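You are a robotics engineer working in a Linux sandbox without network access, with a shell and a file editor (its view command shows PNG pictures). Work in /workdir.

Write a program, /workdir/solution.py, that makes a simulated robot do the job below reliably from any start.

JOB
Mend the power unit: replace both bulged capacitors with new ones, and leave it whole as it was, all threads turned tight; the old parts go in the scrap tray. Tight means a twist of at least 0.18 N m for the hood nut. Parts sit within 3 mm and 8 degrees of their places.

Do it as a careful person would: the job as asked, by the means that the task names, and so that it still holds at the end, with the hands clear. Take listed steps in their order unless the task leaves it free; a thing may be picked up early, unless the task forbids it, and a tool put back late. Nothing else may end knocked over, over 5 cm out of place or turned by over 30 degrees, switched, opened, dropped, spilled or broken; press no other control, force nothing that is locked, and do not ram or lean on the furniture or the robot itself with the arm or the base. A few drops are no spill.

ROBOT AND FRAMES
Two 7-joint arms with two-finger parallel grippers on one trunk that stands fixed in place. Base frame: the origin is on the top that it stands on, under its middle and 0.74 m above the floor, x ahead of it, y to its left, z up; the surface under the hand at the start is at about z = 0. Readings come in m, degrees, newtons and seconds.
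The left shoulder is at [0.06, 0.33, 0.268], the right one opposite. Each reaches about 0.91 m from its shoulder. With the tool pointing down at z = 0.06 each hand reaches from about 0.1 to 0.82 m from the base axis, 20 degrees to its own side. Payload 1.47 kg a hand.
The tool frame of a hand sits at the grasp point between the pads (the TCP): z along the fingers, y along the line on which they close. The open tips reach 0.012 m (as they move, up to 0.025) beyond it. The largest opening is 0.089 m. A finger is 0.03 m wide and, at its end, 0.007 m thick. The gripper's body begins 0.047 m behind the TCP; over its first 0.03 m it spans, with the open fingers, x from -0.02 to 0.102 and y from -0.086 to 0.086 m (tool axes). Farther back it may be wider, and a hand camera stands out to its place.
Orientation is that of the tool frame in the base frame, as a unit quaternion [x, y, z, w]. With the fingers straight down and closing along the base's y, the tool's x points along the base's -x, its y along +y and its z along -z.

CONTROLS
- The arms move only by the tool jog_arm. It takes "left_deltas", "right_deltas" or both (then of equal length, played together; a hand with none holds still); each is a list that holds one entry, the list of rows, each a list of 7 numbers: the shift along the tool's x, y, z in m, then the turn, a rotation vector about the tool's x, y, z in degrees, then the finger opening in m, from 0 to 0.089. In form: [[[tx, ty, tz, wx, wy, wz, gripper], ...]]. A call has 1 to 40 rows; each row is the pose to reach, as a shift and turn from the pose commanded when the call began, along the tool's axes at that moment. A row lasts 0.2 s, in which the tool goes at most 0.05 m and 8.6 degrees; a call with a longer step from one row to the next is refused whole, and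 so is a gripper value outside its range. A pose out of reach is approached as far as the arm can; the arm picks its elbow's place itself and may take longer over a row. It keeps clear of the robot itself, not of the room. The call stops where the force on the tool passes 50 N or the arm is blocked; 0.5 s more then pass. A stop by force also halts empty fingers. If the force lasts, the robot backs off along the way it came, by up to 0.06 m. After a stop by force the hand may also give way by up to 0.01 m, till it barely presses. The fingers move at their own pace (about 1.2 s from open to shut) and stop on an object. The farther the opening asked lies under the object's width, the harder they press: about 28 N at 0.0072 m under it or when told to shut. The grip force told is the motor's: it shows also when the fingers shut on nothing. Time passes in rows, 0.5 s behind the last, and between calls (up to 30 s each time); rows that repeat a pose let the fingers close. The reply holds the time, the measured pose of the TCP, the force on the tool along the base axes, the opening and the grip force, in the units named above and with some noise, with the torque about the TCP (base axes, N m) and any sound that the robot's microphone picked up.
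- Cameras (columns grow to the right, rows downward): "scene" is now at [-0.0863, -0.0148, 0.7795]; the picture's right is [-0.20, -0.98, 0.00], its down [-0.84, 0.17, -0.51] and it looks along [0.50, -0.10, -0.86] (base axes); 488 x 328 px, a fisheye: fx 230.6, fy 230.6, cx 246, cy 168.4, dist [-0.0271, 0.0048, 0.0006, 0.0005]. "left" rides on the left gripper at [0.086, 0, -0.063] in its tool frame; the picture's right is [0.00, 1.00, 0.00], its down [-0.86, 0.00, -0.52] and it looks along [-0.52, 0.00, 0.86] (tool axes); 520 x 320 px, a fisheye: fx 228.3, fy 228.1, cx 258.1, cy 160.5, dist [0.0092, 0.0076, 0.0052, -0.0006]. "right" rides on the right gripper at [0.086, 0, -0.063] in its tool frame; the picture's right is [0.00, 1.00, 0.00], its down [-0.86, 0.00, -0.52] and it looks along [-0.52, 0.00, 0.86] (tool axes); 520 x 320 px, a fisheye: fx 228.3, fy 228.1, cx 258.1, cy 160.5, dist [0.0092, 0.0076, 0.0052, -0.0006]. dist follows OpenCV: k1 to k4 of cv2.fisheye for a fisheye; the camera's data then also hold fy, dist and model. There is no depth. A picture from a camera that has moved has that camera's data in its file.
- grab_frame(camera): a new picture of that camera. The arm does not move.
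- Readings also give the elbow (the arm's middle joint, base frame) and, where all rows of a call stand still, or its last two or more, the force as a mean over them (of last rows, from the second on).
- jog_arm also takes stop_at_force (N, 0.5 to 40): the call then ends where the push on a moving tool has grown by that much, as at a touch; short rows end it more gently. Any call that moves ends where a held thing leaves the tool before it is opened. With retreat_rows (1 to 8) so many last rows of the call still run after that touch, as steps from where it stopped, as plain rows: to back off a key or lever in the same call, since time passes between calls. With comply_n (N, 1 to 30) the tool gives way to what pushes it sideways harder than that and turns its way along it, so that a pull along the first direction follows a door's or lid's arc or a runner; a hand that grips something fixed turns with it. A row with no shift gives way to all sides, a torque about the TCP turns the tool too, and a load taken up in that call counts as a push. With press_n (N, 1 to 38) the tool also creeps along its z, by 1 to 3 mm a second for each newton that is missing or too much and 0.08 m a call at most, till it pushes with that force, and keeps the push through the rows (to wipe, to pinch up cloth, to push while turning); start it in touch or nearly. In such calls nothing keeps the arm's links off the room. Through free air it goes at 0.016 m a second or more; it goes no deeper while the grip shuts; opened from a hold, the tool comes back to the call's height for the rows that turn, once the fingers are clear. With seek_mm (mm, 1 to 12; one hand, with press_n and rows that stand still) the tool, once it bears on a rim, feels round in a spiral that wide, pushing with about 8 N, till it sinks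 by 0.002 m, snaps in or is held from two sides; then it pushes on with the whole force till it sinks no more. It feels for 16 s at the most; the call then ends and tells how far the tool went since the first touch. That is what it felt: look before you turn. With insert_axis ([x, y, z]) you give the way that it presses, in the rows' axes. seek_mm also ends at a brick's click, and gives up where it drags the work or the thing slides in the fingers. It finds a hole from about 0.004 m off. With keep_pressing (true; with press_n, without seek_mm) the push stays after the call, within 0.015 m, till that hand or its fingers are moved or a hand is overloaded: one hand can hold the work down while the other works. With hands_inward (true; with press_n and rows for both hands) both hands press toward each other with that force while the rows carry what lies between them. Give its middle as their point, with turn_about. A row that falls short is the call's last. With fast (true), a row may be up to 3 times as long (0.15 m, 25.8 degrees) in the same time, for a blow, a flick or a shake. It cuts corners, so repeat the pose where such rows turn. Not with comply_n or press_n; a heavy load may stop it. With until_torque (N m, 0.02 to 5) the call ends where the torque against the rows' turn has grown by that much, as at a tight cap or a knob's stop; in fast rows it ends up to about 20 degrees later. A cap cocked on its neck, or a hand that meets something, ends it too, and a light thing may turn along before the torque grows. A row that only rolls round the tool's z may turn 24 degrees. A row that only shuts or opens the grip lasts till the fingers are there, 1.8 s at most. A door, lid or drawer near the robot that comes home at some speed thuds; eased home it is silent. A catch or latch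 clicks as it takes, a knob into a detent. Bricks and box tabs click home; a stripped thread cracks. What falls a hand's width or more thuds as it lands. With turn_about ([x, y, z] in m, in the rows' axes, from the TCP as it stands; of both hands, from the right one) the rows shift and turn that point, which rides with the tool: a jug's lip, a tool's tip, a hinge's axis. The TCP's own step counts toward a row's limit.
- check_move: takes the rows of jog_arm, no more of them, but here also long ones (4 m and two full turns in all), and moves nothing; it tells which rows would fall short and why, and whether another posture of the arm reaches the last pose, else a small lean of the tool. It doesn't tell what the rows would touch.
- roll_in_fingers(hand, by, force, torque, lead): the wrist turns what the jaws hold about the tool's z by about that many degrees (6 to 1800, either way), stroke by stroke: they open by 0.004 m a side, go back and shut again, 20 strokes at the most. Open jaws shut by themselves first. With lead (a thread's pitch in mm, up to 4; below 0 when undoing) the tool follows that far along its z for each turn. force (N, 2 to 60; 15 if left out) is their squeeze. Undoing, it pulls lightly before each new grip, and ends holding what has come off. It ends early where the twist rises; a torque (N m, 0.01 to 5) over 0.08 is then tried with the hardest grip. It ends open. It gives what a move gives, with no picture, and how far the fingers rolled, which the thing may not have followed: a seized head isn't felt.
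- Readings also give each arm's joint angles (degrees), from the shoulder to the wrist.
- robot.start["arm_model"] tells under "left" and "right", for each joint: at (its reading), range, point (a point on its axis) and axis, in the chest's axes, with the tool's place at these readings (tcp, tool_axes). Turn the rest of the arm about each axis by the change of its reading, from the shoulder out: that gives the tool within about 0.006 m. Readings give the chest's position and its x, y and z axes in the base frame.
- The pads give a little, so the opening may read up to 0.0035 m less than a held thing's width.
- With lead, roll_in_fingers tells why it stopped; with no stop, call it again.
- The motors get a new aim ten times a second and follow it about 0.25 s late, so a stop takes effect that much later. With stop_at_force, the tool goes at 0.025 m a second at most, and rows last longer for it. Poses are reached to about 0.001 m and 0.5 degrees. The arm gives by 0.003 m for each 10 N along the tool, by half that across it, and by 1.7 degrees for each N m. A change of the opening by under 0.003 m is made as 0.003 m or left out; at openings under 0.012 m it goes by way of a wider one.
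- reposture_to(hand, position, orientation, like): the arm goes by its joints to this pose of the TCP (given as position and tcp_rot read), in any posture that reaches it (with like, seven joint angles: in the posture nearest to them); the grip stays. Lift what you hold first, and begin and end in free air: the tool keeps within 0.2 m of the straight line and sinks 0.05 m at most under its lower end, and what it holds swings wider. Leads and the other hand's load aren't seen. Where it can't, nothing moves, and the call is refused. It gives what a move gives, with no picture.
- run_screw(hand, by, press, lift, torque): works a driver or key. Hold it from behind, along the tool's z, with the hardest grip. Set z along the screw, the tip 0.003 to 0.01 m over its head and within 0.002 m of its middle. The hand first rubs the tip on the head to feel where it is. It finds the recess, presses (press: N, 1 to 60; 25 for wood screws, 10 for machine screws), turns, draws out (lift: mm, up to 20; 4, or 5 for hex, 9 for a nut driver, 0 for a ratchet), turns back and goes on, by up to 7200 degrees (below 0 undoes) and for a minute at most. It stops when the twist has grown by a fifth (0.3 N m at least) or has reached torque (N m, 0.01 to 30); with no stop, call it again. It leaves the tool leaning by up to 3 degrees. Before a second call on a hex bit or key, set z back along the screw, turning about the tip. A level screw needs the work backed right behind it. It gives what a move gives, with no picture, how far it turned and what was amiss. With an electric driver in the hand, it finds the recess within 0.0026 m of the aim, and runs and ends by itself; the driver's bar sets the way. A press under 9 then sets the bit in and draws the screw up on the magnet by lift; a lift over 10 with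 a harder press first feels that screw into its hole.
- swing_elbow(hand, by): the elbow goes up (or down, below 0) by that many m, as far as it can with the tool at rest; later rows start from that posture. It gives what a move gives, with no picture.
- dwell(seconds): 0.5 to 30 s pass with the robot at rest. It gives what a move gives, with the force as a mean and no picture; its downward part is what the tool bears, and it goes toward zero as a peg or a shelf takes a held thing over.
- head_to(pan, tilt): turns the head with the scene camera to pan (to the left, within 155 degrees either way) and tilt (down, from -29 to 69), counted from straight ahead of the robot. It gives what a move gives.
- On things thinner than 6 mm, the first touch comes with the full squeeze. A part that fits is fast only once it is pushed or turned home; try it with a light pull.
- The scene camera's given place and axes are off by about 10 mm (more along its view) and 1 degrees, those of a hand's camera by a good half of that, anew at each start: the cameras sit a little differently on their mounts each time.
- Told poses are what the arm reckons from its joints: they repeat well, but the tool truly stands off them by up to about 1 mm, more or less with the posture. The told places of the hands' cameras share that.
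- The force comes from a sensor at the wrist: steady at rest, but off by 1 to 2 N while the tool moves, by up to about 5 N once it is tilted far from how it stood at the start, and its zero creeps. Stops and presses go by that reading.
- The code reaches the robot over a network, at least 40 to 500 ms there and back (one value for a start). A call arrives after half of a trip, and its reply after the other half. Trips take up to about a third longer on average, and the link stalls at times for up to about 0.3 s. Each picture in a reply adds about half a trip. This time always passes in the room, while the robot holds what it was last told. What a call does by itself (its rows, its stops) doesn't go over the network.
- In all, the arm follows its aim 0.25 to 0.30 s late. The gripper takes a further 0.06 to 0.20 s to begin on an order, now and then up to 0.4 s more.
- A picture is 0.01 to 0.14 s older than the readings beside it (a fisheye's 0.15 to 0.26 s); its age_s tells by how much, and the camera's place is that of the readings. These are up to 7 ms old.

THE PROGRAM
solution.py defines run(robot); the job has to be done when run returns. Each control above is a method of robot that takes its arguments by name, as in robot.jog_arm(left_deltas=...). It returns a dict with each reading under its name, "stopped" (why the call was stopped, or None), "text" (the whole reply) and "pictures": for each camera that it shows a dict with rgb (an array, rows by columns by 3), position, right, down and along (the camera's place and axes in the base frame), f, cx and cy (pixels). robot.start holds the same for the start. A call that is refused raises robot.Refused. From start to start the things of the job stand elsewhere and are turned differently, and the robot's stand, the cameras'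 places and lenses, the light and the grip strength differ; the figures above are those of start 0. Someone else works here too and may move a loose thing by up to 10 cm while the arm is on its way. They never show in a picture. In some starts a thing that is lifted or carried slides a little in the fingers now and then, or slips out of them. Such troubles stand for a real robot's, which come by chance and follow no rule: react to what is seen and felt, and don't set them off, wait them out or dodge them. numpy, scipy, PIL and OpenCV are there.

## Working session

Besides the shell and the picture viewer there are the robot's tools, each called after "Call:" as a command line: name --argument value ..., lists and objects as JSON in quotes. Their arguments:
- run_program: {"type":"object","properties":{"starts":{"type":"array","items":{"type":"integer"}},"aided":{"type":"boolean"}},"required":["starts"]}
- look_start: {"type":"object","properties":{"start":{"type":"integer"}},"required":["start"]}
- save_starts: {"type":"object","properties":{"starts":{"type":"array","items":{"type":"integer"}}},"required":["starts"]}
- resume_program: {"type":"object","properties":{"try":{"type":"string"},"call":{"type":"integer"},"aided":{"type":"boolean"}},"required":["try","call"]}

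Start 0 reads:
time_s: 0.0
left_position: [0.3632, 0.1466, 0.3093]
left_tcp_rot: [0.0, 1.0, 0.0, 0.0]
left_contact_force: [0.0, 0.0, 0.0]
left_wrist_torque: [0.0, 0.0, 0.0]
left_gripper_width: 0.0889
left_gripper_force: 0.1
left_joint angles: [61.4, -27.2, -24.3, 126.9, -11.0, 78.4, -138.1]
left_elbow: [0.0351, 0.4199, 0.5509]
right_position: [0.355, -0.165, 0.3579]
right_tcp_rot: [0.0, 1.0, 0.0, -0.001]
right_contact_force: [0.0, 0.0, 0.0]
right_wrist_torque: [0.0, 0.0, 0.0]
right_gripper_width: 0.0889
right_gripper_force: 0.1
right_joint angles: [63.6, -30.4, -25.0, 120.7, -12.3, 87.5, -137.8]
right_elbow: [0.0322, -0.4361, 0.545]
chest position: [-0.0002, -0.0002, 0.2679]
chest axes: [[1.0, 0.0, 0.0], [0.0, 1.0, 0.0], [0.0, 0.0, 1.0]]
head pan, tilt: [-11.3, 59.2]
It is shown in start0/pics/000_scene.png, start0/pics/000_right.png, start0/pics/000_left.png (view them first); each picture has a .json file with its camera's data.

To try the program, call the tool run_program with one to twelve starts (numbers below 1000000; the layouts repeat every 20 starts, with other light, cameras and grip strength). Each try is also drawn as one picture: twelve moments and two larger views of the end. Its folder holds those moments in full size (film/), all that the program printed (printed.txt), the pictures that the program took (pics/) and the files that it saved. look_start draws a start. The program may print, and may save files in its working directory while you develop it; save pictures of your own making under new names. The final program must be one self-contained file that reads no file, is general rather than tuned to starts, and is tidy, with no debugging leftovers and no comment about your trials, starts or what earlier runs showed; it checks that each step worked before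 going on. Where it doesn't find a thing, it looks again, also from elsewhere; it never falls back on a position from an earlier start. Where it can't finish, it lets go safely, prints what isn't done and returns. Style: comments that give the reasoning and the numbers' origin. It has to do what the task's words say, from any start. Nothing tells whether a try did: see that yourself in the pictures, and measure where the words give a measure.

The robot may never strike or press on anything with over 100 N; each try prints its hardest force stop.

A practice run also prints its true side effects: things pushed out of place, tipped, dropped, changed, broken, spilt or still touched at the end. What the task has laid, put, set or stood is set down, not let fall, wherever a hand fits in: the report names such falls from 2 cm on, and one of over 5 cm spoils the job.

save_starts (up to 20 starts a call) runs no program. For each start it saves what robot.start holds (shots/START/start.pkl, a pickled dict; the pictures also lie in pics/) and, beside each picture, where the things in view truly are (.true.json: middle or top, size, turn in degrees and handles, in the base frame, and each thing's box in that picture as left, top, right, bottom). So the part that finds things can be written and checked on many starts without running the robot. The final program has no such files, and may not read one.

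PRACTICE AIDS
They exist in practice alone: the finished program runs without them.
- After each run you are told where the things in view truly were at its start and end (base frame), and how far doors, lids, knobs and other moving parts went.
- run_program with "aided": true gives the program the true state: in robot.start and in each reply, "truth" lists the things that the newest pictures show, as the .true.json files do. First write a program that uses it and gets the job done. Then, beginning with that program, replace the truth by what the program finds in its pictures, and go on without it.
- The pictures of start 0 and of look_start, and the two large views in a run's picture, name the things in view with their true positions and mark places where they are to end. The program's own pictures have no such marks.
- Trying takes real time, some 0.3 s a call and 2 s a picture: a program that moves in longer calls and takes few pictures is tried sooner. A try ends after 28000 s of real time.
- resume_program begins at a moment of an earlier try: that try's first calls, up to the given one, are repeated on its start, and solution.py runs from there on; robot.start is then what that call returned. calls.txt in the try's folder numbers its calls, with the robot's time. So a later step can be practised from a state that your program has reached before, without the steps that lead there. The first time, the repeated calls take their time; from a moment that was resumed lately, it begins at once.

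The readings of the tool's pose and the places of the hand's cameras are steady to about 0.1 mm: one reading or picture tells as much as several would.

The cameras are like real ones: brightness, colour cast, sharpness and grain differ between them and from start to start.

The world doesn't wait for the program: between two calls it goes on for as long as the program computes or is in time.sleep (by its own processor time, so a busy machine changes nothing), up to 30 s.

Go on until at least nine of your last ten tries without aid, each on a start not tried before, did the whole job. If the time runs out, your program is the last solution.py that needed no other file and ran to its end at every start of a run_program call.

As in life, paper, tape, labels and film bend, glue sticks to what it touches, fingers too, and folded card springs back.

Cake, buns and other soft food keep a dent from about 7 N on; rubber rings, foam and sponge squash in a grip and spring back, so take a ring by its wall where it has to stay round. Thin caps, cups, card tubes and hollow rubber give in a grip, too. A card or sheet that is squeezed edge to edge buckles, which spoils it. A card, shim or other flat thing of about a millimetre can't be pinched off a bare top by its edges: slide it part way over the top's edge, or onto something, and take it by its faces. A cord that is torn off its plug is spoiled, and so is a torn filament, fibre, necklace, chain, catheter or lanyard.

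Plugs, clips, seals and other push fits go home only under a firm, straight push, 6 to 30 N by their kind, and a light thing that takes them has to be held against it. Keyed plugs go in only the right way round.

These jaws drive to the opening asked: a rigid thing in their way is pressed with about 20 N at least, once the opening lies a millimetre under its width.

```bash
cd /workdir; ls -laR . | head -50; for f in start0/pics/*.json; do echo $f; cat $f; echo; done; nproc; free -g; python3 -c "import cv2, scipy, numpy; print(cv2.__version__, scipy.__version__, numpy.__version__)"
```

```text
.:
total 16
drwxr-xr-x  4 agent agent 4096 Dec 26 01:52 .
drwxr-xr-x 22 root  root  4096 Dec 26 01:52 ..
drwxr-xr-x  2 agent agent 4096 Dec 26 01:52 pics
drwxr-xr-x  3 agent agent 4096 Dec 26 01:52 start0

./pics:
total 8
drwxr-xr-x 2 agent agent 4096 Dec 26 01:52 .
drwxr-xr-x 4 agent agent 4096 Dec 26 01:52 ..

./start0:
total 12
drwxr-xr-x 3 agent agent 4096 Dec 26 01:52 .
drwxr-xr-x 4 agent agent 4096 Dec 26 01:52 ..
drwxr-xr-x 2 agent agent 4096 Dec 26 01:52 pics

./start0/pics:
total 772
drwxr-xr-x 2 agent agent   4096 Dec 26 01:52 .
drwxr-xr-x 3 agent agent   4096 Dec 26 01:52 ..
-rw-r--r-- 1 agent agent    271 Jan  1  1970 000_left.json
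-rw-r--r-- 1 agent agent 255232 Jan  1  1970 000_left.png
-rw-r--r-- 1 agent agent    274 Jan  1  1970 000_right.json
-rw-r--r-- 1 agent agent 257857 Jan  1  1970 000_right.png
-rw-r--r-- 1 agent agent    277 Jan  1  1970 000_scene.json
-rw-r--r-- 1 agent agent 250634 Jan  1  1970 000_scene.png
start0/pics/000_left.json
{"position": [0.2768, 0.1475, 0.373], "right": [0.0004, 1.0, -0.0009], "down": [0.8561, 0.0001, 0.5168], "along": [0.5168, -0.0009, -0.8561], "f": 228.3, "cx": 258.1, "cy": 160.5, "fy": 228.1, "dist": [0.0092, 0.0076, 0.0052, -0.0006], "model": "fisheye", "age_s": 0.214}
start0/pics/000_right.json
{"position": [0.2696, -0.1651, 0.4212], "right": [0.0012, 1.0, -0.0011], "down": [0.8576, -0.0005, 0.5144], "along": [0.5144, -0.0015, -0.8576], "f": 228.3, "cx": 258.1, "cy": 160.5, "fy": 228.1, "dist": [0.0092, 0.0076, 0.0052, -0.0006], "model": "fisheye", "age_s": 0.233}
start0/pics/000_scene.json
{"position": [-0.0863, -0.0148, 0.7795], "right": [-0.1966, -0.9805, 0.0], "down": [-0.8425, 0.1689, -0.5115], "along": [0.5015, -0.1006, -0.8593], "f": 230.6, "cx": 246.0, "cy": 168.4, "fy": 230.6, "dist": [-0.0271, 0.0048, 0.0006, 0.0005], "model": "fisheye", "age_s": 0.182}
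2
               total        used        free      shared  buff/cache   available
Mem:               3           0           3           0           0           3
Swap:              0           0           0
4.12.0 1.16.1 2.3.5
```

View /workdir/start0/pics/000_scene.png

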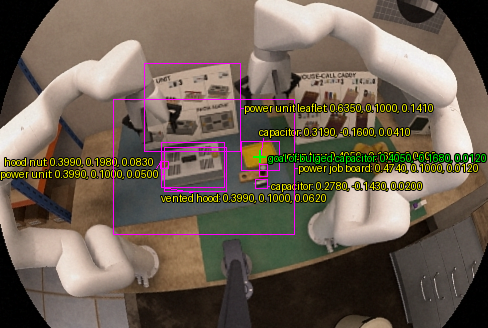

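View /workdir/start0/pics/000_right.png

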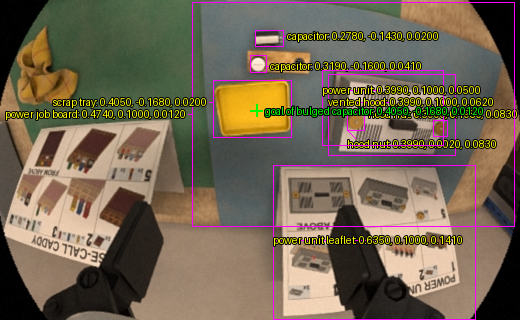

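View /workdir/start0/pics/000_left.png

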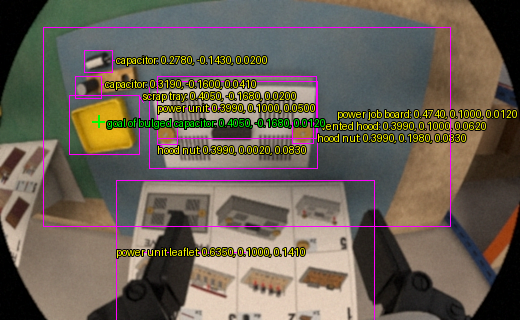

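Call:
save_starts --starts '[0,1,2,3,4,5,6,7,8,9,10,11,12,13,14,15,16,17,18,19]'

```text
shots/0: start.pkl, pics/000_scene.true.json, pics/000_right.true.json, pics/000_left.true.json
shots/1: start.pkl, pics/000_scene.true.json, pics/000_right.true.json, pics/000_left.true.json
shots/2: start.pkl, pics/000_scene.true.json, pics/000_right.true.json, pics/000_left.true.json
shots/3: start.pkl, pics/000_scene.true.json, pics/000_right.true.json, pics/000_left.true.json
shots/4: start.pkl, pics/000_scene.true.json, pics/000_right.true.json, pics/000_left.true.json
shots/5: start.pkl, pics/000_scene.true.json, pics/000_right.true.json, pics/000_left.true.json
shots/6: start.pkl, pics/000_scene.true.json, pics/000_right.true.json, pics/000_left.true.json
shots/7: start.pkl, pics/000_scene.true.json, pics/000_right.true.json, pics/000_left.true.json
shots/8: start.pkl, pics/000_scene.true.json, pics/000_right.true.json, pics/000_left.true.json
shots/9: start.pkl, pics/000_scene.true.json, pics/000_right.true.json, pics/000_left.true.json
shots/10: start.pkl, pics/000_scene.true.json, pics/000_right.true.json, pics/000_left.true.json
shots/11: start.pkl, pics/000_scene.true.json, pics/000_right.true.json, pics/000_left.true.json
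shots/12: start.pkl, pics/000_scene.true.json, pics/000_right.true.json, pics/000_left.true.json
shots/13: start.pkl, pics/000_scene.true.json, pics/000_right.true.json, pics/000_left.true.json
shots/14: start.pkl, pics/000_scene.true.json, pics/000_right.true.json, pics/000_left.true.json
shots/15: start.pkl, pics/000_scene.true.json, pics/000_right.true.json, pics/000_left.true.json
shots/16: start.pkl, pics/000_scene.true.json, pics/000_right.true.json, pics/000_left.true.json
shots/17: start.pkl, pics/000_scene.true.json, pics/000_right.true.json, pics/000_left.true.json
shots/18: start.pkl, pics/000_scene.true.json, pics/000_right.true.json, pics/000_left.true.json
shots/19: start.pkl, pics/000_scene.true.json, pics/000_right.true.json, pics/000_left.true.json
```

Call:
look_start --start 1

```text
time_s: 0.0
left_position: [0.357, 0.1604, 0.3169]
left_tcp_rot: [0.0, 1.0, 0.0, 0.0]
left_contact_force: [0.0, 0.0, 0.0]
left_wrist_torque: [0.0, 0.0, 0.0]
left_gripper_width: 0.0889
left_gripper_force: 0.0
left_joint angles: [61.6, -30.1, -24.7, 127.4, -12.2, 80.5, -138.0]
left_elbow: [0.029, 0.4331, 0.546]
right_position: [0.421, -0.1941, 0.3007]
right_tcp_rot: [0.001, 1.0, 0.0, 0.0]
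right_contact_force: [0.0, 0.0, 0.0]
right_wrist_torque: [0.0, 0.0, 0.0]
right_gripper_width: 0.0889
right_gripper_force: 0.0
right_joint angles: [80.7, -29.9, -48.1, 122.4, -22.3, 79.4, -139.0]
right_elbow: [0.08, -0.451, 0.5388]
chest position: [0.0, 0.0, 0.2679]
chest axes: [[1.0, -0.0002, 0.0], [0.0002, 1.0, 0.0], [0.0, 0.0, 1.0]]
head pan, tilt: [-12.6, 40.5]
pictures: runs/002_start1/pics/000_scene.png, runs/002_start1/pics/000_right.png, runs/002_start1/pics/000_left.png
```

```bash
cd /workdir; cat shots/0/pics/000_scene.true.json; echo; cat shots/0/pics/000_right.true.json; echo; python3 -c "
import pickle
s=pickle.load(open('shots/0/start.pkl','rb'))
for k,v in s.items():
    if k=='pictures':
        for c,p in v.items(): print(c,{a:(b.shape if hasattr(b,'shape') else b) for a,b in p.items()})
    else: print(k,repr(v))
"
```

```text
{"time_s": 0.0, "things": [{"name": "vented hood", "centre": [0.399, 0.1, 0.062], "size": [0.228, 0.126, 0.071], "yaw": -90.0, "tilt": 0, "foot_top_z": [0.026, 0.097], "box": [161, 142, 224, 187]}, {"name": "capacitor", "centre": [0.278, -0.143, 0.02], "size": [0.025, 0.025, 0.047], "yaw": 4.0, "tilt": 90, "foot_top_z": [0.006, 0.035], "box": [255, 179, 267, 188]}, {"name": "capacitor", "centre": [0.319, -0.16, 0.041], "size": [0.025, 0.025, 0.047], "yaw": -90.0, "tilt": 0, "foot_top_z": [0.017, 0.064], "box": [259, 164, 267, 176]}, {"name": "hood nut", "centre": [0.399, 0.198, 0.083], "size": [0.026, 0.026, 0.013], "yaw": -90.0, "tilt": 0, "foot_top_z": [0.077, 0.09], "box": [160, 161, 168, 168]}, {"name": "hood nut", "centre": [0.399, 0.002, 0.083], "size": [0.026, 0.026, 0.013], "yaw": -90.0, "tilt": 0, "foot_top_z": [0.077, 0.09]}, {"name": "scrap", "top": [0.405, -0.168, 0.012], "size": [0.124, 0.09], "yaw": 96.0}, {"name":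 "power unit", "centre": [0.399, 0.1, 0.05], "size": [0.244, 0.138, 0.084], "yaw": -90.0, "tilt": 0, "foot_top_z": [0.008, 0.092], "box": [164, 147, 226, 191]}, {"name": "power job board", "centre": [0.474, 0.1, 0.012], "size": [0.72, 0.53, 0.024], "yaw": -90.0, "tilt": 0, "foot_top_z": [0.0, 0.024], "box": [113, 99, 294, 234]}, {"name": "power unit leaflet", "centre": [0.635, 0.1, 0.141], "size": [0.42, 0.193, 0.265], "yaw": -90.0, "tilt": 0, "foot_top_z": [0.008, 0.273], "box": [144, 63, 240, 151]}, {"name": "scrap tray", "centre": [0.405, -0.168, 0.02], "size": [0.13, 0.096, 0.024], "yaw": 96.0, "tilt": 0, "foot_top_z": [0.008, 0.032], "box": [241, 141, 279, 170]}]}
{"time_s": 0.0, "things": [{"name": "vented hood", "centre": [0.399, 0.1, 0.062], "size": [0.228, 0.126, 0.071], "yaw": -90.0, "tilt": 0, "foot_top_z": [0.026, 0.097], "box": [328, 74, 455, 155]}, {"name": "capacitor", "centre": [0.278, -0.143, 0.02], "size": [0.025, 0.025, 0.047], "yaw": 4.0, "tilt": 90, "foot_top_z": [0.006, 0.035], "box": [255, 30, 283, 46]}, {"name": "capacitor", "centre": [0.319, -0.16, 0.041], "size": [0.025, 0.025, 0.047], "yaw": -90.0, "tilt": 0, "foot_top_z": [0.017, 0.064], "box": [250, 55, 266, 72]}, {"name": "hood nut", "centre": [0.399, 0.198, 0.083], "size": [0.026, 0.026, 0.013], "yaw": -90.0, "tilt": 0, "foot_top_z": [0.077, 0.09], "box": [433, 120, 447, 136]}, {"name": "hood nut", "centre": [0.399, 0.002, 0.083], "size": [0.026, 0.026, 0.013], "yaw": -90.0, "tilt": 0, "foot_top_z": [0.077, 0.09], "box": [347, 112, 364, 130]}, {"name": "scrap", "top": [0.405, -0.168, 0.012], "size": [0.124, 0.09], "yaw": 96.0}, {"name": "power unit", "centre": [0.399, 0.1, 0.05], "size": [0.244, 0.138, 0.084], "yaw": -90.0, "tilt": 0, "foot_top_z": [0.008, 0.092], "box": [322, 70, 443, 145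]}, {"name": "power job board", "centre": [0.474, 0.1, 0.012], "size": [0.72, 0.53, 0.024], "yaw": -90.0, "tilt": 0, "foot_top_z": [0.0, 0.024], "box": [192, 2, 514, 226]}, {"name": "power unit leaflet", "centre": [0.635, 0.1, 0.141], "size": [0.42, 0.193, 0.265], "yaw": -90.0, "tilt": 0, "foot_top_z": [0.008, 0.273], "box": [273, 165, 475, 319]}, {"name": "scrap tray", "centre": [0.405, -0.168, 0.02], "size": [0.13, 0.096, 0.024], "yaw": 96.0, "tilt": 0, "foot_top_z": [0.008, 0.032], "box": [213, 80, 291, 137]}]}
stopped None
text 'time_s: 0.0\nleft_position: [0.3632, 0.1466, 0.3093]\nleft_tcp_rot: [0.0, 1.0, 0.0, 0.0]\nleft_contact_force: [0.0, 0.0, 0.0]\nleft_wrist_torque: [0.0, 0.0, 0.0]\nleft_gripper_width: 0.0889\nleft_gripper_force: 0.1\nleft_joint angles: [61.4, -27.2, -24.3, 126.9, -11.0, 78.4, -138.1]\nleft_elbow: [0.0351, 0.4199, 0.5509]\nright_position: [0.355, -0.165, 0.3579]\nright_tcp_rot: [0.0, 1.0, 0.0, -0.001]\nright_contact_force: [0.0, 0.0, 0.0]\nright_wrist_torque: [0.0, 0.0, 0.0]\nright_gripper_width: 0.0889\nright_gripper_force: 0.1\nright_joint angles: [63.6, -30.4, -25.0, 120.7, -12.3, 87.5, -137.8]\nright_elbow: [0.0322, -0.4361, 0.545]\nchest position: [-0.0002, -0.0002, 0.2679]\nchest axes: [[1.0, 0.0, 0.0], [0.0, 1.0, 0.0], [0.0, 0.0, 1.0]]\nhead pan, tilt: [-11.3, 59.2]'
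time_s 0.0
left_position [0.3632, 0.1466, 0.3093]
left_tcp_rot [0.0, 1.0, 0.0, 0.0]
left_contact_force [0.0, 0.0, 0.0]
left_wrist_torque [0.0, 0.0, 0.0]
left_gripper_width 0.0889
left_gripper_force 0.1
left_joint angles [61.4, -27.2, -24.3, 126.9, -11.0, 78.4, -138.1]
left_elbow [0.0351, 0.4199, 0.5509]
right_position [0.355, -0.165, 0.3579]
right_tcp_rot [0.0, 1.0, 0.0, -0.001]
right_contact_force [0.0, 0.0, 0.0]
right_wrist_torque [0.0, 0.0, 0.0]
right_gripper_width 0.0889
right_gripper_force 0.1
right_joint angles [63.6, -30.4, -25.0, 120.7, -12.3, 87.5, -137.8]
right_elbow [0.0322, -0.4361, 0.545]
chest position [-0.0002, -0.0002, 0.2679]
chest axes [[1.0, 0.0, 0.0], [0.0, 1.0, 0.0], [0.0, 0.0, 1.0]]
head pan, tilt [-11.3, 59.2]
scene {'position': (3,), 'right': (3,), 'down': (3,), 'along': (3,), 'f': 230.6, 'cx': 246.0, 'cy': 168.4, 'fy': 230.6, 'dist': (4,), 'model': 'fisheye', 'age_s': 0.182, 'rgb': (328, 488, 3)}
right {'position': (3,), 'right': (3,), 'down': (3,), 'along': (3,), 'f': 228.3, 'cx': 258.1, 'cy': 160.5, 'fy': 228.1, 'dist': (4,), 'model': 'fisheye', 'age_s': 0.233, 'rgb': (320, 520, 3)}
left {'position': (3,), 'right': (3,), 'down': (3,), 'along': (3,), 'f': 228.3, 'cx': 258.1, 'cy': 160.5, 'fy': 228.1, 'dist': (4,), 'model': 'fisheye', 'age_s': 0.214, 'rgb': (320, 520, 3)}
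arm_model {'left': {'at': [61.44, -27.18, -24.26, 126.92, -11.03, 78.36, -138.15], 'range': [[-175.0, 175.0], [-116.0, 118.0], [-175.0, 175.0], [-3.0, 181.0], [-175.0, 175.0], [-95.0, 178.0], [-175.0, 175.0]], 'point': [[0.06, 0.33, 0.0], [0.06, 0.33, 0.0], [-0.004, 0.4475, 0.2607], [0.0353, 0.4205, 0.2825], [0.3065, 0.1975, 0.2881], [0.3065, 0.1975, 0.2881], [0.3632, 0.1467, 0.1911]], 'axis': [[0.0, 0.0, -1.0], [0.8783, 0.4781, 0.0], [0.2184, -0.4012, -0.8896], [0.6261, 0.7569, -0.1876], [-0.7297, 0.6535, 0.2014], [0.6671, 0.7449, -0.0002], [-0.0001, 0.0004, 1.0]], 'slides': [False, False, False, False, False, False, False], 'tcp': [0.3632, 0.1467, 0.0413], 'tool_axes': [[-1.0, -0.0002, -0.0001], [-0.0002, 1.0, -0.0004], [0.0001, -0.0004, -1.0]]}, 'right': {'at': [63.55, -30.4, -25.0, 120.65, -12.3, 87.52, -137.76], 'range': [[-175.0, 175.0], [-116.0, 118.0], [-175.0, 175.0], [-3.0, 181.0], [-175.0, 175.0], [-95.0, 178.0], [-175.0, 175.0]], 'point': [[0.06, -0.33, 0.0], [0.06, -0.33, 0.0], [-0.006, -0.4628, 0.2527], [0.0321, -0.4359, 0.2768], [0.2992, -0.216, 0.337], [0.2992, -0.216, 0.337], [0.3553, -0.165, 0.2398]], 'axis': [[0.0, 0.0, 1.0], [-0.8953, 0.4454, 0.0], [-0.2254, -0.4531, 0.8625], [-0.6491, 0.73, 0.2139], [0.74, 0.6711, -0.0451], [-0.6718, 0.7407, 0.0011], [-0.0022, -0.0005, -1.0]], 'slides': [False, False, False, False, False, False, False], 'tcp': [0.355, -0.1651, 0.09], 'tool_axes': [[-1.0, 0.0006, 0.0022], [0.0006, 1.0, -0.0005], [-0.0022, -0.0005, -1.0]]}}
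```

```bash
cd /workdir; mkdir -p dev view; python3 -c "
from PIL import Image
for c in ['scene','left','right']:
    im=Image.open(f'shots/0/pics/000_{c}.png'); im.resize((im.width*3,im.height*3),Image.LANCZOS).save(f'view/s0_{c}.png')
"
```

```text
(no output)
```

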